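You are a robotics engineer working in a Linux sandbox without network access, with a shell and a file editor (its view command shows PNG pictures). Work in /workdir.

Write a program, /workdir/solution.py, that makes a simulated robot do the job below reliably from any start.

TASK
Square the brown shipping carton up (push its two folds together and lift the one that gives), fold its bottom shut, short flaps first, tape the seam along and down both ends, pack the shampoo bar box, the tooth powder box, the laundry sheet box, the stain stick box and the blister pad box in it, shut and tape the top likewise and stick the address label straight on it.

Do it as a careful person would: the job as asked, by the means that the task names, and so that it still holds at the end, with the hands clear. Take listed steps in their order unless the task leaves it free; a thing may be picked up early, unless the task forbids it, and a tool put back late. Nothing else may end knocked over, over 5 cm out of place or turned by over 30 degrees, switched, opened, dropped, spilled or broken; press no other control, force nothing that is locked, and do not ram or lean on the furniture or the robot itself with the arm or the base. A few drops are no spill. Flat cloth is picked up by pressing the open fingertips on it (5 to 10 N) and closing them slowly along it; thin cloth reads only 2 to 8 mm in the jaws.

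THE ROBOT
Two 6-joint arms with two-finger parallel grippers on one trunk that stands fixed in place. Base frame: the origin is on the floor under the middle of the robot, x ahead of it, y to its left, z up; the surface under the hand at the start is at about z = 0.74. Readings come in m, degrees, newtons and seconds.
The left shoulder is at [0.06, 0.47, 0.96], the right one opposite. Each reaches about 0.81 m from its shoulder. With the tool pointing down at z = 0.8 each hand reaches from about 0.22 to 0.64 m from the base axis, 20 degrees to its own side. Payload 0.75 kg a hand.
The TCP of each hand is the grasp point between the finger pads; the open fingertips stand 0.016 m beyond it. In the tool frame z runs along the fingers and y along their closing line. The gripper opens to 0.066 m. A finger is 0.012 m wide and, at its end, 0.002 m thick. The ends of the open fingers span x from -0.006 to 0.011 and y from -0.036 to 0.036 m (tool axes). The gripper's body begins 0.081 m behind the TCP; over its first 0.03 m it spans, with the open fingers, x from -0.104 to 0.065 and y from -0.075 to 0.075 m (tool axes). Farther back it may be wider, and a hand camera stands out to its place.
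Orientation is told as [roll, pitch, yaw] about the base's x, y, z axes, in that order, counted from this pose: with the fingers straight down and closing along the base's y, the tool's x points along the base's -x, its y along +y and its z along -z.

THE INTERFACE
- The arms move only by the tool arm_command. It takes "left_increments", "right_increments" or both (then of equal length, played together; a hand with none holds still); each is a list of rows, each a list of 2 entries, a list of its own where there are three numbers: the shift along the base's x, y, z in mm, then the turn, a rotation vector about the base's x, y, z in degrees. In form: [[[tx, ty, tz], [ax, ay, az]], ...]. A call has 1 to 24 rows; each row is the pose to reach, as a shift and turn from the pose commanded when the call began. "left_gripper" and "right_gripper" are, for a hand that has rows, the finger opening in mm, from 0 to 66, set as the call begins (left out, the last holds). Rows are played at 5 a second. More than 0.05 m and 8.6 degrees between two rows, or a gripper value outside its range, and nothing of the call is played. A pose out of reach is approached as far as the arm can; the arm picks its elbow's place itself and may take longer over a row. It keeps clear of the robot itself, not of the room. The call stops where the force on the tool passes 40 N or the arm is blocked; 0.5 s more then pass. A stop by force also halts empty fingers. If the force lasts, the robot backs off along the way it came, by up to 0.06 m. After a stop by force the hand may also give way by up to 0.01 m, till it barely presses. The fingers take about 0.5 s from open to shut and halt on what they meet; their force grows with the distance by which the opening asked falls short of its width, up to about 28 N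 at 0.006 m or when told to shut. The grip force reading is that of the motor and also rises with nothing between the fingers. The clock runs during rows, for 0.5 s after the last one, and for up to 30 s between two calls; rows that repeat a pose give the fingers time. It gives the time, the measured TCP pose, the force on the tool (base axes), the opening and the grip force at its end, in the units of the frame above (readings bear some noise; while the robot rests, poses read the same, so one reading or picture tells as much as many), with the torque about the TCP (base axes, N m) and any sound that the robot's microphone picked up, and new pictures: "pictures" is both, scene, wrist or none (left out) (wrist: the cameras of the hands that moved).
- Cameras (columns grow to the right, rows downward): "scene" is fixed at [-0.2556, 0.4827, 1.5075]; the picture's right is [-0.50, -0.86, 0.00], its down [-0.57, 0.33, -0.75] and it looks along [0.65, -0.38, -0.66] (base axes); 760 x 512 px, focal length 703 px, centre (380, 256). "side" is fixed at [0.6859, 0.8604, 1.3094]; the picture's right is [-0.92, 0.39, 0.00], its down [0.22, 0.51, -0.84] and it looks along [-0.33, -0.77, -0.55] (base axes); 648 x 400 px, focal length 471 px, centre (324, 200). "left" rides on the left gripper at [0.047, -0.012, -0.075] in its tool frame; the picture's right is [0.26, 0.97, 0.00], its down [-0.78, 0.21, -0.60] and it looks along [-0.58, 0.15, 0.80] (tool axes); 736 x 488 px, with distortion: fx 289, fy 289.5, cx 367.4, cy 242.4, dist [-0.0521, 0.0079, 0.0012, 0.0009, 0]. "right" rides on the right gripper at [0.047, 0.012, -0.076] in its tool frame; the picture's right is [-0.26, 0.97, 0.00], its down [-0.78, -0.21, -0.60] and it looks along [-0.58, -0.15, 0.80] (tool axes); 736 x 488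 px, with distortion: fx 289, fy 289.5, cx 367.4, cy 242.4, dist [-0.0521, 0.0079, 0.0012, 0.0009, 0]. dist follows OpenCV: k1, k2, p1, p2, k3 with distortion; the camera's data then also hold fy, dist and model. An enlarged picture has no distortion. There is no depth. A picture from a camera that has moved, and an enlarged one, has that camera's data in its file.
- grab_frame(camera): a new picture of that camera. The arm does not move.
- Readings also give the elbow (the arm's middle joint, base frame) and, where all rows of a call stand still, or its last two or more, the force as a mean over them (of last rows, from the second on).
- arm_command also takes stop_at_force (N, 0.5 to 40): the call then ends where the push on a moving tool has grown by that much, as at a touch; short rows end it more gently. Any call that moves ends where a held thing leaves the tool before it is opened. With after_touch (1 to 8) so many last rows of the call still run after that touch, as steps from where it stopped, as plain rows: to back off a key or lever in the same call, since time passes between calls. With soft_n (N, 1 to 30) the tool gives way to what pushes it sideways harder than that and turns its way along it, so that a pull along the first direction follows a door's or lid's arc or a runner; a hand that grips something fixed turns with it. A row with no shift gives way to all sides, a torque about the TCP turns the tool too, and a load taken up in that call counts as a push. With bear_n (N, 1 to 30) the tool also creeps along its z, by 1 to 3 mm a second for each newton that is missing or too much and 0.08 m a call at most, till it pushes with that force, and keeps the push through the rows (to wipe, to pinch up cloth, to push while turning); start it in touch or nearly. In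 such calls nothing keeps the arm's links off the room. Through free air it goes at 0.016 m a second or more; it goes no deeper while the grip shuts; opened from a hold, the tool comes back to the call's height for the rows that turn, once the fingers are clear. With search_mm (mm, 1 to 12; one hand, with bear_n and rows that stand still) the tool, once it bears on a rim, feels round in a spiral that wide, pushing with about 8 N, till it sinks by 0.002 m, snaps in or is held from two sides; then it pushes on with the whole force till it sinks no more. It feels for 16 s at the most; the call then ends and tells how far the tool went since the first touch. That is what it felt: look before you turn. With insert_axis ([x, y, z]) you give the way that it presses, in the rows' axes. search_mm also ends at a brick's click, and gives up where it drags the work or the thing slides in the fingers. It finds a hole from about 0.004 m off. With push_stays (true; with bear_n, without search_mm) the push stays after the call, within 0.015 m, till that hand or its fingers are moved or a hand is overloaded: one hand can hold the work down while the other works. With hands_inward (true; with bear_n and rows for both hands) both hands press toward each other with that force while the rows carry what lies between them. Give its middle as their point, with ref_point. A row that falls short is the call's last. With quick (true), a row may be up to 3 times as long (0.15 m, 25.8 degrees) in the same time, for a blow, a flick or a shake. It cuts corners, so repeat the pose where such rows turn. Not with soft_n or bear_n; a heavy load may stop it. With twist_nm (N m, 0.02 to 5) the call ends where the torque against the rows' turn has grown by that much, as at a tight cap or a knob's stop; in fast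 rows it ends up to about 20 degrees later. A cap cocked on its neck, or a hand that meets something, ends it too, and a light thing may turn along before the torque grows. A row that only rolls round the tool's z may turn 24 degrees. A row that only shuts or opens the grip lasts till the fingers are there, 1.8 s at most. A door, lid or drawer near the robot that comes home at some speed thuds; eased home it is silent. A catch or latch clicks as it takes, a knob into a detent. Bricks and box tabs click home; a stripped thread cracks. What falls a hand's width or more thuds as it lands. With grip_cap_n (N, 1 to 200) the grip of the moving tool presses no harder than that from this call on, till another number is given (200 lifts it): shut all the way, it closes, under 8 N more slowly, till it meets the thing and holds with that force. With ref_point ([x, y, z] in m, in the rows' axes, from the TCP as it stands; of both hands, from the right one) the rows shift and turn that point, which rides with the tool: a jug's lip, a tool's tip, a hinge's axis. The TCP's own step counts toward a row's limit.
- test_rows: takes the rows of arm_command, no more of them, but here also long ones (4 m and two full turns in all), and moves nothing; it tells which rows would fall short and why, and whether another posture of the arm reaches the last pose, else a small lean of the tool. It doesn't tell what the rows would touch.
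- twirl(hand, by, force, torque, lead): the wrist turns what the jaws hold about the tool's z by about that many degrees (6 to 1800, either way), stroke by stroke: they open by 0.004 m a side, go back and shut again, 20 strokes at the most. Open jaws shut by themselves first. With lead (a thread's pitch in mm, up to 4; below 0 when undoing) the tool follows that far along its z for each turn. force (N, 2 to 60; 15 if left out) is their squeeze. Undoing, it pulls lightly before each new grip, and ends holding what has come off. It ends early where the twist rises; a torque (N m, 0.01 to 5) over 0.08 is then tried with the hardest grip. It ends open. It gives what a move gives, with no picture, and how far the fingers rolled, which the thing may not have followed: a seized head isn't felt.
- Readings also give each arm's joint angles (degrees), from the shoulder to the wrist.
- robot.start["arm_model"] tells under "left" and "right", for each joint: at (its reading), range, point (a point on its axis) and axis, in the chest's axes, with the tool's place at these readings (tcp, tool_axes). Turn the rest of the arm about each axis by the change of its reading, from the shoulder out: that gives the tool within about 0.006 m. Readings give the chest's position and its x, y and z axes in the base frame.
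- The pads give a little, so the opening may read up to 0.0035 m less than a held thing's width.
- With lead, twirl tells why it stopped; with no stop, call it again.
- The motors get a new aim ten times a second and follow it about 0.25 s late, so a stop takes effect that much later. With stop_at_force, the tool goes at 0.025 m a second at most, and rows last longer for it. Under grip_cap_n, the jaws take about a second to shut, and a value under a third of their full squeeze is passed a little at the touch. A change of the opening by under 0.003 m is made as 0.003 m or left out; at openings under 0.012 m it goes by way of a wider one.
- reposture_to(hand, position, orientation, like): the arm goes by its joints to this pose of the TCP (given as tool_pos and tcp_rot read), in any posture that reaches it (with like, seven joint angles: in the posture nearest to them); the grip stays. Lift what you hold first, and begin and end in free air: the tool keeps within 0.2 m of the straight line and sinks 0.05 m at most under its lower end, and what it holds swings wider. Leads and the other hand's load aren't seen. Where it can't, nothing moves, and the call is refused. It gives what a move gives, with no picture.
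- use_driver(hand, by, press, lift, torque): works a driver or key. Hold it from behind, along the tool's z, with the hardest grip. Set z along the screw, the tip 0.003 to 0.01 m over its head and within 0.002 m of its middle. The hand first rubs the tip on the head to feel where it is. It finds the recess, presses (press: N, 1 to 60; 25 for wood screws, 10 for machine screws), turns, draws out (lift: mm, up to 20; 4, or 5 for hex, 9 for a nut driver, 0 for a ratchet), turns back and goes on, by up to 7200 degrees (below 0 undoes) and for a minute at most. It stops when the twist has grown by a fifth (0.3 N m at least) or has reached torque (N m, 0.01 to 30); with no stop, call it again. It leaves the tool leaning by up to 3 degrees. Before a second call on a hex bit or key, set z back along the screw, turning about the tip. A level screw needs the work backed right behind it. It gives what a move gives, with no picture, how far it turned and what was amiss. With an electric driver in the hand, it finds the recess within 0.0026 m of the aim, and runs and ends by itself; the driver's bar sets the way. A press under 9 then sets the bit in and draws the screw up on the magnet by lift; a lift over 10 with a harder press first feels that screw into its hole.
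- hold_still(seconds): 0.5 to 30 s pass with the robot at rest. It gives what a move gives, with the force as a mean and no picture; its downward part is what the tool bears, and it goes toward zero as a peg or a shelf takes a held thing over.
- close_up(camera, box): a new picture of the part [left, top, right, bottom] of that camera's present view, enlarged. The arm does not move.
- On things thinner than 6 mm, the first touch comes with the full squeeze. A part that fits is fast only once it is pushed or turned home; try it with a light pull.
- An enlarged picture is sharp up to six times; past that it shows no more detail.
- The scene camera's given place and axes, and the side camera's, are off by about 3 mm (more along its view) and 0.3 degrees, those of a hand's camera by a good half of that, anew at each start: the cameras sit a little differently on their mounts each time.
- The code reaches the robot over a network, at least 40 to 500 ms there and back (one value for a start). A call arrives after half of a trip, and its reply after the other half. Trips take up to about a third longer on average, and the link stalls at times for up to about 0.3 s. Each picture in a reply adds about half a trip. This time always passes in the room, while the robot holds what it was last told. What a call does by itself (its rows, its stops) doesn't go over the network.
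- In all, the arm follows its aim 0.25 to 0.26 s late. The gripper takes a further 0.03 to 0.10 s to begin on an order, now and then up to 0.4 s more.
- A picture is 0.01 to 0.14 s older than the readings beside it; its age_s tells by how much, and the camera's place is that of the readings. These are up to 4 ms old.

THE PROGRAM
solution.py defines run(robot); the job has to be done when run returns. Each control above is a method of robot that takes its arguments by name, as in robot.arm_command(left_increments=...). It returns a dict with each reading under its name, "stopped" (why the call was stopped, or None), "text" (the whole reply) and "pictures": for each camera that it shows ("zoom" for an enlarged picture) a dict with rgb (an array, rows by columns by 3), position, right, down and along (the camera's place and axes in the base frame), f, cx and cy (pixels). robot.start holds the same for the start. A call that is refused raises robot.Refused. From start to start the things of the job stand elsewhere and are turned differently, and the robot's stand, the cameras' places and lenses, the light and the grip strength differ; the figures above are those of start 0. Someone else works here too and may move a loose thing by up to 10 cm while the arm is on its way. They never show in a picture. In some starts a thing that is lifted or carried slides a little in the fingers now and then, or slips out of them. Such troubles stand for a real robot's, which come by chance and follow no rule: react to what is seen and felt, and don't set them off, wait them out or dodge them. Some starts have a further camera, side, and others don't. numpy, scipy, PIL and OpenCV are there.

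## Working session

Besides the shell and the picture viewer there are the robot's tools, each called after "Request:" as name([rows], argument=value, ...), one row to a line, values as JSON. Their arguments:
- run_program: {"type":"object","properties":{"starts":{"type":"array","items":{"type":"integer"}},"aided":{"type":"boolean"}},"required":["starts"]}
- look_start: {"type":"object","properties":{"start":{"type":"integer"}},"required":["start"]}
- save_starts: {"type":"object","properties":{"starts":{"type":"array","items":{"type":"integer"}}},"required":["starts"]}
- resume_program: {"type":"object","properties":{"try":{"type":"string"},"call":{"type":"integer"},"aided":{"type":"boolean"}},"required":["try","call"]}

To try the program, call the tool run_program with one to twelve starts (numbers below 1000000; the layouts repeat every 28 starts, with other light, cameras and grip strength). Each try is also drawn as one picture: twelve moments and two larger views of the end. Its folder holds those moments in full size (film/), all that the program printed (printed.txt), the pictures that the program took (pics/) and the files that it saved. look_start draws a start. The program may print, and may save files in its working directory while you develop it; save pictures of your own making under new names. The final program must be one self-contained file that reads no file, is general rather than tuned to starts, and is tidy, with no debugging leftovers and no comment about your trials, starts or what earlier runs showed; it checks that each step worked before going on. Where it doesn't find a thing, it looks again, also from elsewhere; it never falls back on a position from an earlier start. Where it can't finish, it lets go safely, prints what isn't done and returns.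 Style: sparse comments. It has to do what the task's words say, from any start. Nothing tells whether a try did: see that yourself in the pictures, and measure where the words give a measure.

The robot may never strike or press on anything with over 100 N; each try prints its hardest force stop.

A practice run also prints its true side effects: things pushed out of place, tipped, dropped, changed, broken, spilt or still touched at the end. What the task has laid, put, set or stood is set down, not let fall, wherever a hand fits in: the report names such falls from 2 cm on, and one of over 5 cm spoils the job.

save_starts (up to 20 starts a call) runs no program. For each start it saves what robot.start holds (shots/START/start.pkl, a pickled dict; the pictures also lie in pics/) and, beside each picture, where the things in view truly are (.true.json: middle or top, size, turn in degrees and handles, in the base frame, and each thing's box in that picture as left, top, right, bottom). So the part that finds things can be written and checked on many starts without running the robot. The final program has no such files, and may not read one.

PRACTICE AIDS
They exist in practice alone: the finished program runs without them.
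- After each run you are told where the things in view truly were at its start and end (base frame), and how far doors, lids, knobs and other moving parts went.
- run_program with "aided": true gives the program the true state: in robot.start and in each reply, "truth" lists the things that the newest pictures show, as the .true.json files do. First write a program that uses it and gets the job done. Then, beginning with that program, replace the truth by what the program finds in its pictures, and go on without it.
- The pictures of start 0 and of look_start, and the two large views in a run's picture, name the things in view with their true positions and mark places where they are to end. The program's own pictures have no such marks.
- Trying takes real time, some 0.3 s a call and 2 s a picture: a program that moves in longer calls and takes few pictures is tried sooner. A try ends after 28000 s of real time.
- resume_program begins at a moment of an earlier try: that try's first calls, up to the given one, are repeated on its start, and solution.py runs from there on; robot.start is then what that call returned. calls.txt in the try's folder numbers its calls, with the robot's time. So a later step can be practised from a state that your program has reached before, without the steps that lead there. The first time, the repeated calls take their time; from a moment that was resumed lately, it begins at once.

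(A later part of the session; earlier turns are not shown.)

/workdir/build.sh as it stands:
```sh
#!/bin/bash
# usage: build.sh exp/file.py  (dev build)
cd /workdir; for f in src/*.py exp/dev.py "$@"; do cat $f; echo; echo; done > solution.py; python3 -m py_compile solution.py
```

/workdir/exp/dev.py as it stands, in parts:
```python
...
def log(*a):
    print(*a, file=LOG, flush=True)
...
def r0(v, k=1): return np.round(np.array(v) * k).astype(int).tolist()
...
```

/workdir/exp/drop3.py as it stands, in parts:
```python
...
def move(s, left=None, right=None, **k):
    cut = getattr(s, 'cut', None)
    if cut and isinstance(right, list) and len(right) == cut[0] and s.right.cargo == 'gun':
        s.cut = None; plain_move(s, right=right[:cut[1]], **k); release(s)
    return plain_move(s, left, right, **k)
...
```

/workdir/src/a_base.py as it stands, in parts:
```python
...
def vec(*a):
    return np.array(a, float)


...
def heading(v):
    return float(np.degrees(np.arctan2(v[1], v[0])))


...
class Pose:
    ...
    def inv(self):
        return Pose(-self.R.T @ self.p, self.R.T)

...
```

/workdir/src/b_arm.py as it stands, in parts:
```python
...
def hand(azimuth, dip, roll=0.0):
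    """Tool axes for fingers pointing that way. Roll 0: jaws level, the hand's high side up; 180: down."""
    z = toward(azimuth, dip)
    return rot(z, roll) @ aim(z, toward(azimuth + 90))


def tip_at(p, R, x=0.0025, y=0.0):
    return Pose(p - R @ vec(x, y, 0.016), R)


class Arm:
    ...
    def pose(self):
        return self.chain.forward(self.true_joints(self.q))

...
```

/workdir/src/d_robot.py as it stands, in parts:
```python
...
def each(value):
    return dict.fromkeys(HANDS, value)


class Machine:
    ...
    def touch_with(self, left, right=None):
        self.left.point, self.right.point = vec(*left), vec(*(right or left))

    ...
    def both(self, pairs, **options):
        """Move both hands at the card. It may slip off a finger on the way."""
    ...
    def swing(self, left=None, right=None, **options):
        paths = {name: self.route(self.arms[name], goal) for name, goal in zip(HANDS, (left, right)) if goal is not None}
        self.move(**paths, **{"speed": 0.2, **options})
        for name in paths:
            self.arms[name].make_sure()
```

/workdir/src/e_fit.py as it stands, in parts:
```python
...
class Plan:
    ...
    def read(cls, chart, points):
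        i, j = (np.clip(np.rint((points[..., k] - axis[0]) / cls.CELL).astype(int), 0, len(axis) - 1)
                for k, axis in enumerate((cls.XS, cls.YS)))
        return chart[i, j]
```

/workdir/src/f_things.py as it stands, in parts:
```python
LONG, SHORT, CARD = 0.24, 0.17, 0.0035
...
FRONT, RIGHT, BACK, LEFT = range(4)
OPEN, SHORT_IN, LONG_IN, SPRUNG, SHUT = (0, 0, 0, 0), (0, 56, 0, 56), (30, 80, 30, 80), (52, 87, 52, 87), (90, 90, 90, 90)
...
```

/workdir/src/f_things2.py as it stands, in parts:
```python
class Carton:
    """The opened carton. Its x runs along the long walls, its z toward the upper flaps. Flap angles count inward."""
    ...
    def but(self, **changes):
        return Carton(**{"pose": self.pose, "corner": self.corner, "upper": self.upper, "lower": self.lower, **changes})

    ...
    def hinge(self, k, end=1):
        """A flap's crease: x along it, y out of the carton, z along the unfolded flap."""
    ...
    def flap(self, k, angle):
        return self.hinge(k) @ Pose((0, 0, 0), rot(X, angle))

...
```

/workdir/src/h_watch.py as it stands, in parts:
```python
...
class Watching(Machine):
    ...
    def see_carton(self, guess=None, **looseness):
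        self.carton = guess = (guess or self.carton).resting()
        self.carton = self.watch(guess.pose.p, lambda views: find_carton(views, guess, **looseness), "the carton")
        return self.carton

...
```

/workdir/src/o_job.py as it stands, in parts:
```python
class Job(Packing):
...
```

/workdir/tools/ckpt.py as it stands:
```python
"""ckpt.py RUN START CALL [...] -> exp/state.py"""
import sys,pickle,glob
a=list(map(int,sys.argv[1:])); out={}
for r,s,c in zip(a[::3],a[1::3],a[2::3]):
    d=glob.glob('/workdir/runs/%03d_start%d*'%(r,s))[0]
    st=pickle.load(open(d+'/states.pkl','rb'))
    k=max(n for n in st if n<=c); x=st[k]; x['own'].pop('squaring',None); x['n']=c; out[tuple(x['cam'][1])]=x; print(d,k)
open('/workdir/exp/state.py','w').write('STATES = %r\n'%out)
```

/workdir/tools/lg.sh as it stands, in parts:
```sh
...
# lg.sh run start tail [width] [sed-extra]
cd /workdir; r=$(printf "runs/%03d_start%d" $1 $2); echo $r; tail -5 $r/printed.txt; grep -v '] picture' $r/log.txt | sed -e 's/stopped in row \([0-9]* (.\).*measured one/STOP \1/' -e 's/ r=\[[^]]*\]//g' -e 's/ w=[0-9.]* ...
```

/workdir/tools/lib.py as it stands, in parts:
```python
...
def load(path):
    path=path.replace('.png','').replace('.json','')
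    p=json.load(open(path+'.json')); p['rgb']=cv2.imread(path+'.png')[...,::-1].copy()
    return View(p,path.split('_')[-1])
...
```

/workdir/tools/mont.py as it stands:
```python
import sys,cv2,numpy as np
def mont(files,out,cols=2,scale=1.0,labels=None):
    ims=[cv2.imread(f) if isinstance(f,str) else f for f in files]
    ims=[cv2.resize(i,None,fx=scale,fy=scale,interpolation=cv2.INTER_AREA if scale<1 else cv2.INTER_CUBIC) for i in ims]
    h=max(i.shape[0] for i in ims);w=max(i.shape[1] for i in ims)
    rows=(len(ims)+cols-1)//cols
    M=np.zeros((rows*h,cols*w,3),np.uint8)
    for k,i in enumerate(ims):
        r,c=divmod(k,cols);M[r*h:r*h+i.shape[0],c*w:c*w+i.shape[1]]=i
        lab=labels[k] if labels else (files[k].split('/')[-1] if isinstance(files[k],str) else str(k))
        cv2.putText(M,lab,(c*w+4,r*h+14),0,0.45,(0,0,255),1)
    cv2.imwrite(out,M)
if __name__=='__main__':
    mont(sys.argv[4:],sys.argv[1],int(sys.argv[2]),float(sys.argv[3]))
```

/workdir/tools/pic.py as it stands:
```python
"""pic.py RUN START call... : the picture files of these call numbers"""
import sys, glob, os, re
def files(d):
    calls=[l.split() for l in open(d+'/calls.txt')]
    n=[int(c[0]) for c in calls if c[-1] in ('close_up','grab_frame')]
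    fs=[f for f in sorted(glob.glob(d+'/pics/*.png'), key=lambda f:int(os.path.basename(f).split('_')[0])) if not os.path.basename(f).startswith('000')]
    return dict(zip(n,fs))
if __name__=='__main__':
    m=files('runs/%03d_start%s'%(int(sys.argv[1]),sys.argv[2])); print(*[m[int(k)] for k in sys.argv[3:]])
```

```bash
cd /workdir; sed -n '75,208p' src/j_square.py; sed -n 1,75p src/f_things2.py
```

```text
        self.settle(self.left, self.right, within=0.002)
        self.feel(self.left, self.right, first=0.012, reach=0.027)
        chosen[:, 2] = [arm.tip[2] - TABLE for arm in self.arms.values()]
        pulls = {name: 2 * unit(end @ p - flat @ p) - 5 * Z for name, p in zip(HANDS, chosen)}
        self.move(*at(0), push=pulls)
        self.both([at(s) for s in np.linspace(0, 1, 7)[1:]], speed=0.06)
        self.move(push=each(0))
        self.move(*at(1, 0.06))
        self.flat = end

    def slide_flat(self):
        for _ in range(5):
            if self.lies_well(self.see_flat()) or np.all(np.array(self.flat.gap(self.berth)) < (0.008, 3)):
                return
            self.drag(self.flat, self.berth)
        raise Trouble("the flat carton can't be slid to the work place")

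    def apart(self, folds):
        return (self.right.tip - self.left.tip) @ folds.way

    def prise(self, folds):
        """Push the folds together and lift the toe till the carton opens. Gives the fingertips' distance while it is shut."""
        left, right = self.left, self.right
        self.feel(left, right, first=0.012, reach=0.03)
        folds.heel[2], folds.toe[2] = left.tip[2], right.tip[2] + 0.0066
        # The left fingertip has to meet the lower of the two layers, or it holds the upper one down.
        for dip, rise, force in islice(self.squaring, 3):
            low = 0.01 * (sincos(dip)[1] - sincos(66)[1])
            self.move(folds.stop(-0.012, low + 0.0015, dip), folds.hook(2, 0.006, rise), speed=0.04)
            self.settle(right, within=0.0012, tries=3)
            self.move([folds.stop(-0.007, low, dip), folds.stop(0, low, dip)], folds.hook(2, 0, rise), speed=0.02)
            self.move(push=folds.squeeze(7, 2))
            span = self.apart(folds)
            if span < LONG + SHORT - 0.008:
                raise Trouble("a finger missed the fold")
            self.move(right=folds.hook(10), speed=0.04, push=folds.squeeze(force, 2))
            if self.apart(folds) > span - 0.012:
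                self.move(folds.stop(0, 0.0005), [folds.hook(21), folds.hook(31)], speed=0.05, push=folds.squeeze(6.5, 1))
            if self.apart(folds) < span - 0.035 or right.tip[2] < folds.toe[2] + 0.05:
                raise Trouble("a finger slipped off the fold")
            if self.apart(folds) < span - 0.017:
                return span
            self.move(right=[folds.hook(15), folds.hook(2, 0, 0.002)], speed=0.06, push=folds.squeeze(2, 0))
            self.move(push=each(0))
        raise Trouble("the carton did not open")

    def catch(self, folds, ajar):
        """Take the folds of a carton that stands ajar. Gives the fingertips' distance, were it shut."""
        self.feel(self.left, first=0.012, reach=0.03)
        folds.heel[2] = self.left.tip[2]
        self.move(folds.stop(-0.01, 0.002), folds.hook(ajar - 2, 0.008), speed=0.04)
        self.move(folds.stop(0, 0.002), folds.hook(ajar - 2), speed=0.02)
        self.move(push=folds.squeeze(5, 0))
        self.move(right=[folds.hook(t) for t in np.linspace(ajar, max(ajar, 31), 3)], speed=0.05)
        return LONG + SHORT

    def raise_wall(self, folds, span, first, over=137):
        """Swing the toe up while the carton slides along, and bend the corners well past square so that they stay open."""
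        left, right, e = self.left, self.right, folds.way
        shift = ((left.tip - folds.heel) @ e) * e
        folds.heel, folds.toe = folds.heel + shift, folds.toe + shift
        slid = lambda angle: min(0.13, (folds.arc(first) - folds.arc(angle)) @ e)
        # The left fingertip would jam on the table, so it rises with the wall.
        lifted = lambda angle: np.interp(angle, [31, 50, 84], [0.002, 0.004, 0.006])
        self.move(folds.stop(0, lifted(first)), push={"left": 6.5 * e})
        for angles, force in ((np.linspace(first, first + 14, 4), 4), (np.linspace(first + 14, 84, 7), 3)):
            diagonal = unit(folds.toe + folds.arc(angles[-1]) - folds.arc(2) - folds.heel)
            self.move([folds.stop(slid(t), lifted(t), np.interp(t, [50, 84], [66, 58])) for t in angles[1:]],
                      [folds.hook(t, slid(t), 0, np.interp(t, [31, 84], [76, 70])) for t in angles[1:]],
                      speed=0.07, push={"left": force * e, "right": -force * diagonal})
        angle = np.degrees(np.arccos(np.clip((SHORT + self.apart(folds) - span) / SHORT, -1, 1)))
        self.move(push={"right": -2 * e})
        self.feel(right, first=0.003, reach=0.015)
        pivot = right.tip - folds.arc(angle) - 0.006 * Z
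        folds.toe = pivot + folds.arc(2)
        self.move(right=folds.hook(angle, dip=70), speed=0.03)
        self.move(left.goal.moved(0.003 * Z - 0.02 * e), speed=0.04, push={"left": 0})
        self.move(left.goal.moved(-0.22 * left.goal.R[:, 2]))
        bent = lambda t, slack=0.0: folds.hook(t, dip=np.interp(t, [100, over], [70, 62])).moved(slack * folds.arc(t))
        self.move(right=[bent(t) for t in np.linspace(angle, over, 13)[1:]], speed=0.06)
        self.move(right=[bent(t, (over - t) / 500) for t in np.linspace(over, 95, 7)[1:]], speed=0.06, push={"right": 0})
        self.move(right=[right.goal.moved(0.03 * (Z + e)), right.goal.moved(0.08 * Z + 0.06 * e)])
        self.see_carton(Carton(Pose(pivot - 0.1 * e, rot(Z, folds.yaw) @ rot(X, 90)), 73), skew=15)

    def square(self):
        """Open the carton, which is flat or has been left ajar by an earlier attempt."""
        ajar = self.carton.corner if self.carton and self.carton.corner > 9 else 2
        if ajar > 60:
            return
        if ajar > 2:
            self.flat = level(*self.carton.opened(0).pose.p[:2], TABLE, self.carton.yaw)
        else:
            self.carton = None
            self.slide_flat()
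        folds = Folds(self.flat)
        self.touch_with((0.0075, 0, 0.016), (0.0025, -folds.JAWS / 2, 0.016))
        self.swing(folds.stop(-0.012, 0.09), folds.hook(ajar, 0.006, 0.09), grip={"left": 60, "right": 1000 * folds.JAWS})
        self.move(folds.stop(-0.012, 0.012), folds.hook(ajar, 0.006, 0.018), speed=0.1)
        self.settle(self.left, self.right, within=0.002)
        seen = ajar == 2 and find_flat(self.look(self.flat.p, 0.3))
        if seen and norm(seen.p - self.flat.p) > 0.015:
            raise Trouble("the flat carton has been moved")
        self.carton = Carton(self.flat @ Pose((0, 0, CARD), rot(X, 90)), 0).opened(30)
        self.raise_wall(folds, self.catch(folds, ajar) if ajar > 2 else self.prise(folds), max(ajar, 31))
        if self.carton.corner < 60:
            raise Trouble("the carton springs shut")

    def stand(self):
        """Pinch the lying tube by its upper flap, hang it up and set it on its far flaps."""
        arm, tube, self.flat = self.right, self.carton, None
        if tube.standing:
            return
        upright = Carton(self.place, tube.corner).resting()
        pinches = [Pose((along, CARD / 2, FLAP - 0.016), rot(Y, lean) @ aim(-Z, -Y))
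                   for along, lean in ((0, 30), (0, 40), (0.015, 45), (0.03, 50))]
        pinch = next((p for p in pinches if arm.ease([upright.flap(BACK, 0) @ p]) > 3), pinches[-1])
        held = lambda carton, bend: carton.flap(BACK, -bend) @ pinch
        start, back = held(tube, 18), 0.05 * tube.pose.R[:, 2]
        arm.point = vec(0, 0, 0)
        self.swing(right=start.moved(back + 0.11 * Z), grip={"right": 55})
        self.move(right=[start.moved(back - 0.016 * Z), start.moved(-0.016 * Z)], speed=0.12)
        self.move(right=start, grip={"right": 0}, speed=0.03, rest=3)
        self.carton = upright
        leg = upright.hinge(FRONT, -1) @ (FLAP * Z)
        tilted = lambda angle, bend: held(upright, bend).turned(upright.pose.R[:, 0], angle, leg)
        arch = [(start.blend(tilted(22, 16).moved(0.015 * Z), s), np.sin(np.pi * s)) for s in np.linspace(0.02, 1, 16)]
        paths = [[pose.moved(0.05 * bulge ** 0.5 * Z).turned(Z, -twist * bulge) for pose, bulge in arch]
                 for twist in (0, 7, 14, 21)]
        path = max(paths, key=lambda path: min(arm.ease(path), 10))
        self.move(right=[start.moved(0.02 * Z)] + path, speed=0.12, turn=25)
        self.move(right=[tilted(22, 16), tilted(11, 8), tilted(0, 0).moved(-0.001 * Z)], speed=0.06)
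        self.move(grip={"right": 40}, rest=2)
        self.move(right=arm.goal.moved(0.04 * Z - 0.05 * Y))
        self.see_carton(upright, skew=8)
class Carton:
    """The opened carton. Its x runs along the long walls, its z toward the upper flaps. Flap angles count inward."""

    def __init__(self, pose, corner=90.0, upper=OPEN, lower=OPEN):
        self.pose, self.corner, self.upper, self.lower, self.yaw = pose, corner, vec(*upper), vec(*lower), pose.yaw

    @property
    def standing(self):
        return self.pose.R[2, 2] > 0.9

    def but(self, **changes):
        return Carton(**{"pose": self.pose, "corner": self.corner, "upper": self.upper, "lower": self.lower, **changes})

    def opened(self, corner):
        """The carton at another angle, with the front wall where it is."""
        (sin, cos), (was_sin, was_cos) = sincos(corner), sincos(self.corner)
        return self.but(pose=self.pose @ Pose(SHORT / 2 * vec(cos - was_cos, sin - was_sin, 0)), corner=corner)

    def hinge(self, k, end=1):
        """A flap's crease: x along it, y out of the carton, z along the unfolded flap."""
        sin, cos = sincos(self.corner)
        side = 1 if k in (RIGHT, BACK) else -1
        if k in (FRONT, BACK):
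            p, out = side * SHORT / 2 * vec(cos, sin, 0) + end * HALF_LONG * Z, side * Y
        else:
            p, out = side * LONG / 2 * X + end * HALF_SHORT * Z, side * vec(sin, -cos, 0)
        return self.pose @ Pose(p, np.column_stack([end * out[1] * X - end * out[0] * Y, out, end * Z]))

    def flap(self, k, angle):
        return self.hinge(k) @ Pose((0, 0, 0), rot(X, angle))

    def blocks(self):
        plates = []
        for k, (length, half) in enumerate(((LONG, HALF_LONG), (SHORT, HALF_SHORT)) * 2):
            plates.append(Block((0, CARD / 2, -half), (length + CARD, CARD, 2 * half)).at(self.hinge(k)))
            for end, angle in ((1, self.upper[k]), (-1, self.lower[k])):
                crease = self.hinge(k, end) @ Pose((0, CARD / 2, 0), rot(X, angle))
                plates.append(Block((0, 0, FLAP / 2), (length - 0.005, CARD, FLAP)).at(crease))
        return plates

    def hull(self):
        corners = self.pose.inv() @ np.vstack([b.corners() for b in self.blocks()])
        return Block((corners.min(0) + corners.max(0)) / 2, np.ptp(corners, axis=0)).at(self.pose)

    def resting(self):
        return self.but(pose=self.pose.moved((TABLE - min(b.corners()[:, 2].min() for b in self.blocks())) * Z))


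def find_carton(views, guess, skew=3.0, flaps=4.0, others=()):
    """Fit the carton's place, its corner and its upper flaps, which may be off by about `skew` and `flaps` degrees."""
    def fitted(start):
        make = lambda x: start.but(pose=nudged(start.pose, x), corner=start.corner + x[3], upper=start.upper + x[4:]).resting()
        spread = np.r_[30, 30, 15, skew, np.zeros(4) + flaps]
        # The shadow at its foot is brown too, so those edges count little.
        fit = Fit(views, lambda x: make(x).blocks(), spread, CARDBOARD, 25, 0.015, foot=0.15)
        fit.carton = make(fit.x)
        return fit

    def tries():
        yield from map(fitted, (guess, *others))
        if guess.standing:
            yield from (fitted(guess.but(upper=upper)) for upper in STAGES if np.abs(guess.upper - upper).max() > 15)
        elif skew > 10:
            yield from (fitted(guess.opened(corner)) for corner in (5, 20, 45, 70))
        blocks = guess.resting().blocks()
        points = Outline(blocks, CARDBOARD, 0.04).points(blocks) - guess.pose.p
        shifts = grid(*[np.arange(-0.135, 0.14, 0.015)] * 2, [0])
        turns = np.arange(-50, 51, 10)
        scores = [sum(CARDBOARD[v.kinds_at(shifts[:, None] + guess.pose.p + points @ rot(Z, turn).T)].sum(1) for v in views)
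                  for turn in turns]
        k, n = np.unravel_index(np.argmax(scores), np.shape(scores))
        yield fitted(guess.but(pose=guess.pose.moved(shifts[n]).turned(Z, turns[k])))

    fit = best_of(tries(), 0.6, 60)
    return fit and fit.carton
```

```bash
cd /workdir; python tools/pic.py 81 33 171 172 174 182 183 185; for s in 52 47 45; do grep -a -A4 "5 fold the" runs/081_start$s/log.txt | sed -n '3,5p' | sed -e 's/ r=\[[^]]*\]//g' -e 's/ q=\[[^]]*\]//g' -e 's/ w=[0-9.]*//g' | cut -c1-200; done; python -c "
import pickle,warnings
warnings.simplefilter('ignore')
st=pickle.load(open('runs/081_start33/states.pkl','rb')); x=st[174]['own']; print(x['edge'],x['place'],x['gun'])" | cut -c1-700
```

```text
runs/081_start33/pics/196_zoom.png runs/081_start33/pics/197_zoom.png runs/081_start33/pics/199_right.png runs/081_start33/pics/208_zoom.png runs/081_start33/pics/209_zoom.png runs/081_start33/pics/211_right.png
[167] fold_short:6  | l [370 132 1007] d=[1.1 -0.3 -0.6] F=[0 0 4] | r [367 -135 1008] d=[0.5 -0.9 0.9] F=[1 0 4] # f=0/0/0/0 c=72 C=[280 21 876]/-90/90
[168] fold_short:7  | l [377 71 984] d=[14.0 10.6 4.1] F=[1 6 9] | r [384 -70 984] d=[11.5 -8.1 4.8] F=[-5 -11 5] # f=-6/52/-7/47 c=82 C=[281 4 876]/-89/90
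[169] fold_short:8  | l [373 57 936] d=[9.7 2.8 10.8] F=[5 3 19] | r [376 -56 930] d=[2.7 -0.4 4.7] F=[0 1 9] # f=-2/106/-2/102 c=88 C=[276 -2 876]/-89/90
[155] fold_short:6  | l [447 155 1009] d=[1.2 -1.6 1.7] F=[1 1 3] | r [442 -109 1007] d=[0.6 0.3 -0.5] F=[0 0 3] # f=0/-1/1/-0 c=73 C=[364 44 876]/-91/90
[156] fold_short:7  | l [453 98 985] d=[14.5 12.9 4.9] F=[2 4 8] | r [461 -49 988] d=[13.3 -11.0 7.8] F=[-8 -12 3] # f=-5/50/-6/46 c=82 C=[370 34 876]/-90/90
[157] fold_short:8  | l [447 82 932] d=[8.8 3.8 6.8] F=[2 0 5] | r [451 -32 934] d=[3.2 -1.2 8.5] F=[2 0 10] # f=-2/106/-1/103 c=88 C=[364 31 876]/-91/90
[132] fold_short:6  | l [371 124 1009] d=[0.5 -1.0 1.3] F=[2 0 3] | r [372 -141 1009] d=[1.4 -0.6 0.9] F=[1 1 4] # f=0/-0/0/0 c=72 C=[287 19 876]/-90/90
[133] fold_short:7  | l [374 61 982] d=[8.6 6.6 2.7] F=[1 3 8] | r [386 -78 983] d=[10.0 -8.8 3.5] F=[-7 -10 1] # f=-4/54/-4/49 c=84 C=[290 -3 876]/-90/90
[134] fold_short:8  | l [371 49 932] d=[6.1 2.1 6.3] F=[2 1 11] | r [380 -64 931] d=[4.1 -1.9 5.1] F=[2 1 6] # f=-1/106/-2/106 c=88 C=[286 -6 876]/-90/90
('Pose', {'p': ('arr', [0.20400000000000007, 0.0, 0.74]), 'R': ('arr', [[1.0, 0.0, 0.0], [0.0, 1.0, 0.0], [0.0, 0.0, 1.0]])}) ('Pose', {'p': ('arr', [0.37, 0.0, 0.74]), 'R': ('arr', [[1.5710268121845538e-12, 1.0, 0.0], [-1.0, 1.5710268121845538e-12, 0.0], [0.0, 0.0, 1.0]])}) ('Pose', {'p': ('arr', [0.4018128567764671, -0.3263791691366215, 0.769]), 'R': ('arr', [[0.984161672525988, -0.177273242004681, 0.0], [0.17727324200468098, 0.9841616725259879, 0.0], [0.0, 0.0, 1.0]])})
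```

View /workdir/view/m.png

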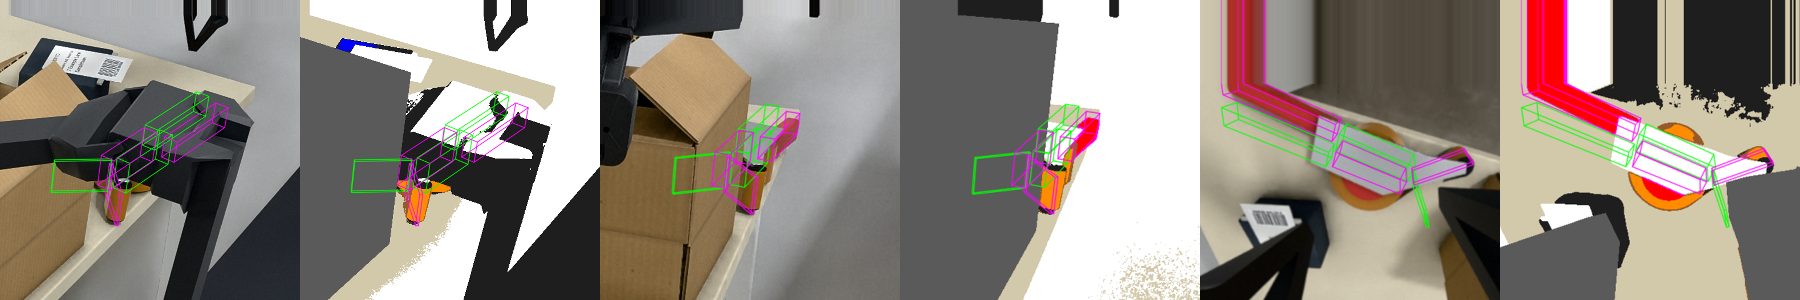

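```bash
cd /workdir; python tools/mont.py view/m.png 3 0.62 $(python tools/pic.py 81 33 171 172 174 187 188 190)
```

```text
(no output)
```

View /workdir/view/m.png

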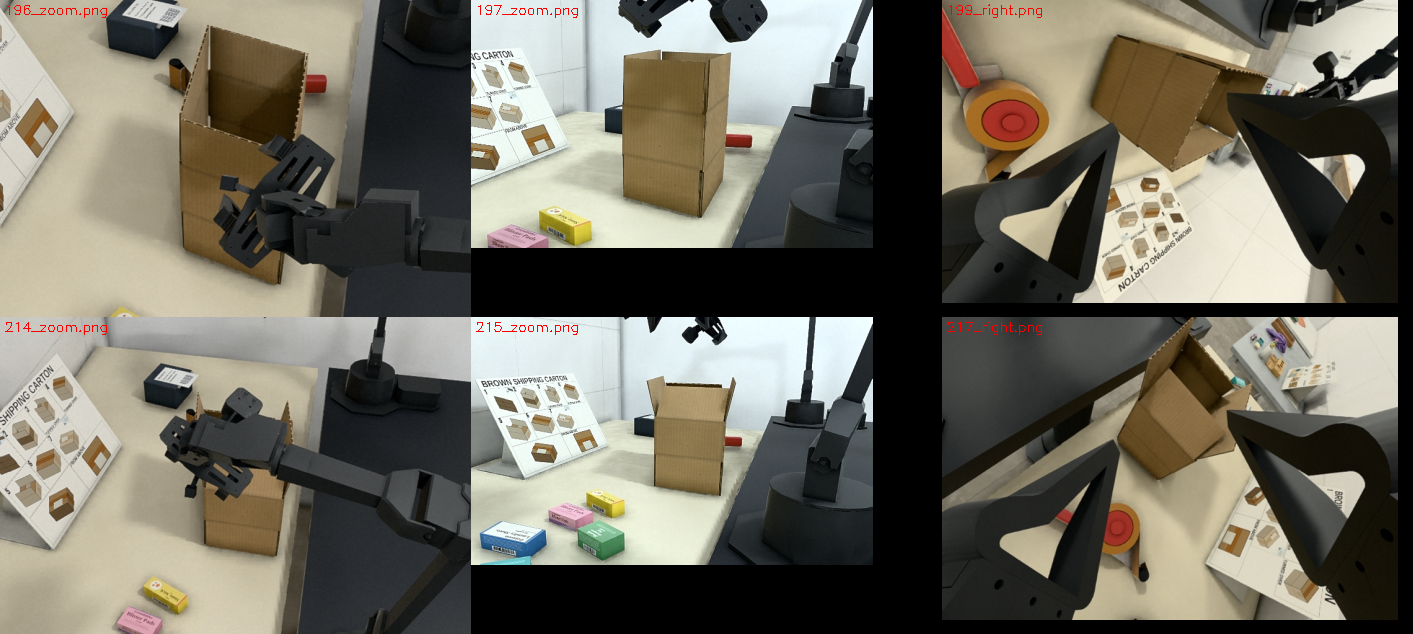

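```bash
cd /workdir; f() { grep -a "^\[$2\] " runs/081_start$1/log.txt | sed -e 's/# f=[^ ]* c=[^ ]* C=[^]]*\][^ ]*//' -e 's/the force on the tool passed its limit//' -e 's/(the readings.*measured one//' -e 's/; the commanded pose is now the measured one//' -e 's/roller=.*//'| cut -c1-210 | sed "s/^/$1 /"; }; for n in 292 293 294; do f 47 $n; done; for n in 247 248 249; do f 39 $n; done;  for n in 323 324; do f 37 $n; done; for n in 318 319 320 321 322 356 357; do f 52 $n; done; for n in 374 375; do f 42 $n; done; for n in 227 228; do f 42 $n; done; for n in 347 348 349; do f 36 $n; done; python tools/mont.py view/m.png 3 0.62 $(python tools/pic.py 81 47 291) $(python tools/pic.py 81 39 246) $(python tools/pic.py 81 37 319) $(python tools/pic.py 81 52 352) $(python tools/pic.py 81 42 370) $(python tools/pic.py 81 39 242)
```

```text
47 [292] grip_handle:5  | r [485 -338 835] d=[2.4 -0.3 9.7] r=[0.4 -0.9 -0.7] F=[-23 -7 28] w=59.6 q=[17 22 108 1 36 -5] 
47 [294] grip_handle:8 stopped in row 2 (right hand):  at 42 N  | r [488 -337 836] d=[-0.0 -0.0 -0.0] r=[0.0 0.0 0.0] F=[0 0 1] w=60.0 q=[17 22 108 0 35 -4] 
39 [247] grip_handle:5  | r [535 -334 831] d=[1.4 1.6 5.7] r=[0.3 -0.6 -0.6] F=[-11 -2 24] w=59.3 q=[14 27 102 11 29 -21] 
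39 [249] grip_handle:8 stopped in row 3 (right hand):  at 60 N  | r [535 -334 831] d=[-0.0 -0.0 -0.0] r=[0.0 0.0 0.0] F=[-7 -2 6] w=59.7 q=[14 26 103 11 28 -21] 
37 [323] grip_handle:3  | r [559 -136 851] d=[-0.6 -1.9 -3.8] r=[-0.6 0.2 -0.4] F=[3 1 1] w=59.8 q=[32 66 20 5 93 -41] 
37 [324] grip_handle:4  | r [565 -130 834] d=[-49.9 -33.4 3.9] r=[0.5 -1.1 -0.6] F=[-15 -9 3] w=59.8 q=[32 68 20 6 89 -41] 
52 [319] put_gun:5  | r [528 -340 978] d=[0.4 -1.1 -2.8] r=[-0.4 0.5 0.4] F=[0 -1 0] w=21.7 q=[18 5 108 -13 32 12]  held=[14 15 76]/-18/-0 
52 [320] put_gun:6  | r [528 -338 980] d=[0.3 0.8 -0.5] r=[-0.1 -0.2 0.4] F=[6 2 -7] w=21.7 q=[18 5 108 -13 31 13]  held=[13 15 76]/-18/0 
52 [321] put_gun:8  | r [525 -338 964] d=[-1.9 0.4 -1.0] r=[0.0 0.2 0.2] F=[1 0 0] w=21.7 q=[18 6 110 -14 29 14]  held=[14 14 77]/-17/-1 
52 [322] put_gun:9 stopped in row 11 (right hand):  at 40 N  | r [426 -353 918] d=[-0.0 -0.0 -0.0] r=[0.0 0.0 0.0] F=[0 0 -9] w=20.9 q=[20 -4 129 -13 28 14]  held=[-29 17 82]/9/-1 
52 [356] grip_handle:3  | r [421 -138 865] d=[1.6 -0.7 0.2] r=[0.4 -0.5 -0.2] F=[-7 -6 1] w=59.5 q=[42 34 79 -1 72 -136] 
52 [357] grip_handle:4  | r [429 -133 849] d=[9.4 4.5 18.7] r=[2.6 -2.0 0.1] F=[1 -1 19] w=59.5 q=[42 35 80 0 67 -137] 
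42 [374] grip_handle:3  | r [389 -174 866] d=[2.2 -0.6 1.4] r=[-0.1 -0.1 -0.3] F=[-5 -5 2] w=59.9 q=[40 25 92 3 65 -115] 
42 [375] grip_handle:4  | r [398 -170 850] d=[11.4 3.7 20.0] r=[2.1 -2.2 -0.5] F=[0 -3 21] w=59.9 q=[40 27 94 4 59 -115] 
42 [227] grip_handle:9  | r [344 -453 780] d=[-0.3 -0.4 -0.6] r=[-0.1 -0.1 0.1] F=[-2 0 5] w=21.6 q=[-2 11 144 29 17 -57] 
42 [228] take_gun:12 stopped in row 5 (right hand): the held thing left the tool | r [322 -453 849] d=[-0.0 -0.0 -0.0] r=[0.0 0.0 0.0] F=[1 0 1] w=0.0 q=[-3 -8 146 17 31 -44]  held=[-56 4 98]/75/4 
36 [347] put_gun:5  | r [569 -268 979] d=[-0.0 0.6 -0.1] r=[0.1 0.9 -0.1] F=[1 0 0] w=21.7 q=[31 16 100 -62 31 79]  held=[28 15 74]/-34/-0 
36 [348] put_gun:8  | r [569 -268 959] d=[-0.4 0.6 -3.3] r=[-0.1 0.7 0.1] F=[0 1 0] w=21.7 q=[31 18 102 -67 29 85]  held=[29 15 74]/-34/-0 
36 [349] put_gun:9 stopped in row 11 (right hand): the held thing left the tool | r [442 -260 879] d=[-0.0 -0.0 -0.0] r=[0.0 0.0 0.0] F=[1 0 2] w=0.0 q=[39 12 120 -50 30 82]  held=[-90 -35 127]/-17/-37 Traceback (most recent call last):
  File "/workdir/tools/pic.py", line 9, in <module>
    m=files('runs/%03d_start%s'%(int(sys.argv[1]),sys.argv[2])); print(*[m[int(k)] for k in sys.argv[3:]])
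                                                                         ~^^^^^^^^
KeyError: 291
Traceback (most recent call last):
  File "/workdir/tools/pic.py", line 9, in <module>
    m=files('runs/%03d_start%s'%(int(sys.argv[1]),sys.argv[2])); print(*[m[int(k)] for k in sys.argv[3:]])
                                                                         ~^^^^^^^^
KeyError: 246
Traceback (most recent call last):
  File "/workdir/tools/pic.py", line 9, in <module>
    m=files('runs/%03d_start%s'%(int(sys.argv[1]),sys.argv[2])); print(*[m[int(k)] for k in sys.argv[3:]])
                                                                         ~^^^^^^^^
KeyError: 319
Traceback (most recent call last):
  File "/workdir/tools/pic.py", line 9, in <module>
    m=files('runs/%03d_start%s'%(int(sys.argv[1]),sys.argv[2])); print(*[m[int(k)] for k in sys.argv[3:]])
                                                                         ~^^^^^^^^
KeyError: 352
Traceback (most recent call last):
  File "/workdir/tools/pic.py", line 9, in <module>
    m=files('runs/%03d_start%s'%(int(sys.argv[1]),sys.argv[2])); print(*[m[int(k)] for k in sys.argv[3:]])
                                                                         ~^^^^^^^^
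KeyError: 370
```

View /workdir/view/m.png

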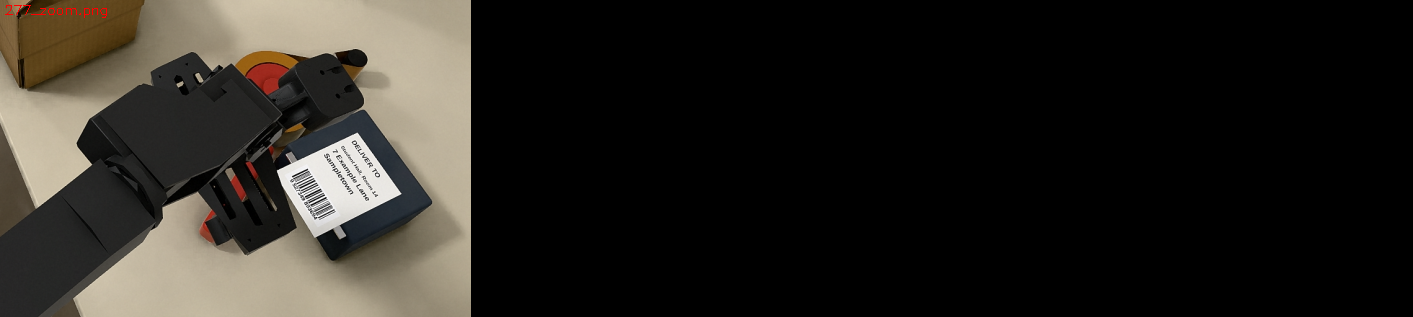

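```bash
cd /workdir; grep -n "def pull_in" -A24 src/i_boxes.py; cat > exp/fold.py <<'EOF'
HELP = False
def fold_steps(s):
    def f():
        tube = s.carton
        for off in OFFS:
            tube = s.carton.but(upper=OPEN)
            squarer = lambda angle: tube.but(corner=np.interp(angle, [15, 60], [tube.corner, 88]))
            def at(angle, out=0.0, up=0.0):
                c = squarer(angle)
                return [tip_at(c.flap(k, angle) @ vec(-off, CARD + out, 0.062) + up * Z, hand(heading(-c.hinge(k).R[:, 1]), 62, 90), y=-0.016) for k in (LEFT, RIGHT)]
            log('NOTE off', off, [r0(tube.pose.inv() @ (tube.hinge(k) @ vec(-off, 0, 0)), 1000) for k in (LEFT, RIGHT)], r0(tube.pose.inv() @ tube.hinge(BACK).p, 1000))
            s.touch_with((0.0025, 0, 0.016))
            s.swing(*at(0, out=0.016, up=0.06), grip=each(32))
            s.move(*at(0, out=0.016), speed=0.08)
            s.both([at(angle) for angle in (0, 15, 30)], speed=0.04)
            s.both([at(angle) for angle in (45, 60)], speed=0.04)
            s.both([at(angle) for angle in (80, 100, 112)], speed=0.06, rest=3)
            s.both([at(90), at(60), at(60, up=0.09)], speed=0.1)
            s.see_carton(tube.but(corner=88, upper=SHORT_IN), flaps=(4, 12, 4, 12))
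    return [("x", None)] * s.k0 + [("fold", f)]
Job.steps = fold_steps
OFFS = [0.025]
EOF
python -W ignore tools/ckpt.py 81 33 174; ./build.sh exp/state.py exp/fold.py
python - <<'EOF'
exec(open('/workdir/tools/lib.py').read())
c=Carton(Pose((0,0,0)),72)
for k in (LEFT,RIGHT): print(k,c.hinge(k)@vec(0.085,0,0), c.hinge(k)@vec(-0.085,0,0))
EOF
```

```text
116:    def pull_in(self, arm, name, far):
117-        """Press the farther finger's pad on a box that lies too far out, and draw it toward the shoulder."""
118-        box, blocks = self.boxes[name], self.obstacles(name)
119-        out = heading(box.pose.p - arm.chain.shoulder)
120-        way, options = toward(out), []
121-        for dip, side, near in grid((62, 56, 50, 44), (1, -1), (0, 0.005, 0.01)):
122-            jaws = min((box.size[2] - 0.006) / sincos(dip)[1], 0.066)
123-            pose = tip_at(box.pose.p + box.size[2] / 2 * Z - near * way, hand(out, dip, 90 * side), y=side * jaws / 2)
124-            gap, margin = np.min([arm.room(pose.moved(d), jaws, blocks) for d in (-0.005 * Z, -far * way)], 0)
125-            clear = box.distance(pose @ (fingers(jaws)[:6] * (1, side, 1))).min()
126-            options.append((min(1000 * gap, margin, 1000 * clear, 4) - 100 * near + 0.01 * dip, pose, jaws, side))
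127-        _, pose, jaws, side = max(options, key=lambda option: option[0])
128-        arm.point = vec(0.0025, side * jaws / 2, 0.016)
129-        self.swing(**{arm.name: pose.moved(0.02 * Z - 0.08 * pose.R[:, 2])}, grip={arm.name: 66})
130-        self.settle(arm, within=0.0015)
131-        seen = self.sighted(arm, name, box)
132-        pose = pose.moved(seen.pose.p - box.pose.p)
133-        self.move(**{arm.name: pose.moved(0.012 * Z - 0.005 * way)}, grip={arm.name: 1000 * jaws}, speed=0.1)
134-        self.settle(arm, within=0.0015)
135-        self.still_there(arm, name, seen)
136-        self.move(**{arm.name: pose}, push={arm.name: -6 * Z}, speed=0.03)
137-        self.move(**{arm.name: pose.moved(-far * way)}, speed=0.05, may_stop=True)
138-        self.move(**{arm.name: arm.goal.moved(0.08 * Z - 0.02 * way)}, push={arm.name: 0})
139-        self.boxes[name] = Block(box.pose.moved(-far * way), box.size)
140-
/workdir/runs/081_start33 174
3 [-0.09  0.08  0.05] [-0.15 -0.08  0.05]
1 [ 0.09 -0.08  0.05] [0.15 0.08 0.05]
```

Request:
resume_program(try="081_start33", call=174, aided=true)

```text
start 33: the program ran to its end; ended at 289 s after 14 calls; force stops 0; side effects: none; picture: runs/082_start33/film.png
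truly, at the start (base frame, m): brown shipping carton middle [0.361, 0.037, 0.742], turned -93.0 degrees; shampoo bar box middle [0.392, 0.432, 0.757], turned -22.0 degrees; brown shipping carton inside top [0.316, 0.04, 0.828], turned -93.0 degrees; tooth powder box middle [0.272, 0.453, 0.758], turned 14.0 degrees; laundry sheet box middle [0.365, 0.311, 0.755], turned 123.0 degrees; stain stick box middle [0.636, 0.083, 0.756], turned 31.0 degrees; blister pad box middle [0.552, 0.203, 0.753], turned -8.0 degrees; address label middle [0.627, -0.488, 0.815], turned -102.0 degrees; brown shipping carton back bottom flap middle [0.257, -0.127, 0.752], turned to 0.0 degrees (shut 90.0, open 0.0); brown shipping carton back wall middle [0.351, -0.132, 0.752], turned to 178.0 degrees (shut 90.0, open 0.0); brown shipping carton front bottom flap middle [0.267, 0.043, 0.742], turned to 0.0 degrees (shut 90.0, open 0.0); brown shipping carton left bottom flap middle [0.273, 0.078, 0.749], turned to 0.0 degrees (shut 90.0, open 0.0); brown shipping carton left wall middle [0.363, 0.072, 0.749], turned to 2.0 degrees (shut 90.0, open 0.0); brown shipping carton left top flap middle [0.452, 0.067, 0.749], turned to 0.0 degrees (shut 90.0, open 0.0); brown shipping carton back top flap middle [0.445, -0.138, 0.752], turned to 0.0 degrees (shut 90.0, open 0.0); brown shipping carton front top flap middle [0.454, 0.032, 0.742], turned to 0.0 degrees (shut 90.0, open 0.0)
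truly, at the end (base frame, m): brown shipping carton middle [0.277, -0.008, 0.876], turned -87.0 degrees; shampoo bar box middle [0.392, 0.432, 0.757], turned -22.0 degrees; tooth powder box middle [0.461, 0.587, 0.758], turned 40.0 degrees; laundry sheet box middle [0.537, 0.487, 0.755], turned 1.0 degrees; stain stick box middle [0.464, 0.285, 0.756], turned -24.0 degrees; blister pad box middle [0.498, 0.367, 0.753], turned 166.0 degrees; address label middle [0.627, -0.488, 0.815], turned -102.0 degrees; brown shipping carton right bottom flap middle [0.369, -0.092, 0.947], turned to 56.4 degrees (shut 90.0, open 0.0); brown shipping carton left bottom flap middle [0.359, 0.079, 0.948], turned to 55.6 degrees (shut 90.0, open 0.0); brown shipping carton right wall middle [0.369, -0.128, 0.876], turned to 87.9 degrees (shut 90.0, open 0.0); brown shipping carton left wall middle [0.358, 0.115, 0.876], turned to 87.9 degrees (shut 90.0, open 0.0); brown shipping carton front bottom flap middle [0.276, -0.008, 0.97], turned to -1.5 degrees (shut 90.0, open 0.0); brown shipping carton back bottom flap middle [0.452, -0.006, 0.97], turned to -1.5 degrees (shut 90.0, open 0.0); red tape gun middle [0.406, -0.326, 0.769], turned 11.0 degrees; brown shipping carton right top flap middle [0.369, -0.128, 0.787], turned to 0.0 degrees (shut 90.0, open 0.0); brown shipping carton left top flap middle [0.358, 0.115, 0.787], turned to 0.0 degrees (shut 90.0, open 0.0)
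truly, parts that move: brown shipping carton back bottom flap turns from 90 (shut) to 0 (open) degrees: 0 at the start, -9.5 to 2.4 on the way, -1.5 at the end; brown shipping carton back wall turns from 90 (shut) to 0 (open) degrees: 178 at the start, 45 to 178 on the way, 92.1 at the end; brown shipping carton front bottom flap turns from 90 (shut) to 0 (open) degrees: 0 at the start, -2 to 0.1 on the way, -1.5 at the end; brown shipping carton left bottom flap turns from 90 (shut) to 0 (open) degrees: 0 at the start, 0 to 107 on the way, 55.6 at the end; brown shipping carton left wall turns from 90 (shut) to 0 (open) degrees: 2 at the start, 2 to 135 on the way, 87.9 at the end; brown shipping carton left top flap turns from 90 (shut) to 0 (open) degrees: 0 at the start, 0 to 0 on the way, 0 at the end; brown shipping carton back top flap turns from 90 (shut) to 0 (open) degrees: 0 at the start, 0 to 2.3 on the way, 1.4 at the end; brown shipping carton front top flap turns from 90 (shut) to 0 (open) degrees: 0 at the start, 0 to 3.2 on the way, 0.7 at the end
```

```bash
cd /workdir; cat > tools/fl.sh <<'EOF'
#!/bin/bash
cd /workdir; d=$(ls -d runs/*_start$1 | tail -1); grep -a "^\[\|NOTE\|see\|!!!\|Error" $d/log.txt | sed -e 's/ r=\[[^]]*\]//g' -e 's/ q=\[[^]]*\]//g' -e 's/ w=[0-9.]*//g' | cut -c1-200
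EOF
chmod +x tools/fl.sh; tools/fl.sh 33
```

```text
NOTE off 0.025 [[-129, -23, 47], [129, 23, 47]] [29, 80, 51]
[178] f:10  | l [335 135 1067] d=[1.4 -0.7 -0.5] F=[-5 6 -3] | r [386 -147 1068] d=[1.6 -0.3 0.3] F=[-4 -4 -1] # f=0/0/1/-0 c=72 C=[279 18 876]/-88/90
[179] f:11  | l [334 135 1008] d=[-0.4 -0.9 0.6] F=[1 0 2] | r [385 -146 1008] d=[0.4 0.8 0.0] F=[0 1 4] # f=0/0/1/-0 c=72 C=[279 18 876]/-88/90
[180] f:12  | l [329 93 1003] d=[6.9 5.8 1.8] F=[-6 10 4] | r [405 -107 1004] d=[8.7 -9.0 2.5] F=[-6 -10 1] # f=-2/21/-3/18 c=77 C=[283 8 876]/-86/90
[181] f:13  | l [332 58 982] d=[4.3 2.1 2.1] F=[-5 8 4] | r [400 -74 983] d=[9.5 -6.5 3.7] F=[-5 -8 1] # f=-2/54/-1/52 c=87 C=[281 -8 876]/-87/90
[182] f:14  | l [330 47 930] d=[2.3 -2.0 4.2] F=[2 -1 6] | r [396 -61 928] d=[5.1 -1.1 2.8] F=[2 0 5] # f=-2/108/-2/107 c=88 C=[278 -9 876]/-87/90
[183] f:15  | l [330 56 1070] d=[2.3 0.2 0.1] F=[0 -2 -4] | r [393 -69 1068] d=[3.0 -2.1 -2.0] F=[-7 -7 -5] # f=-2/56/-2/56 c=88 C=[277 -8 876]/-87/90
[184] see_carton:2  | l [300 273 1087] d=[0.5 -1.3 0.2] F=[6 -2 4] | r [301 -286 1087] d=[1.7 -0.2 -0.3] F=[7 1 1] # f=-2/56/-2/56 c=88 C=[277 -8 876]/-87/90
  see find_carton [361, -8, 876]/-87 err [-0.0, -0.3, 0.8]/0.1 corner 88(88) flaps [-1, 56, 0, 58]([-2, 56, -2, 56])  1.4s
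```

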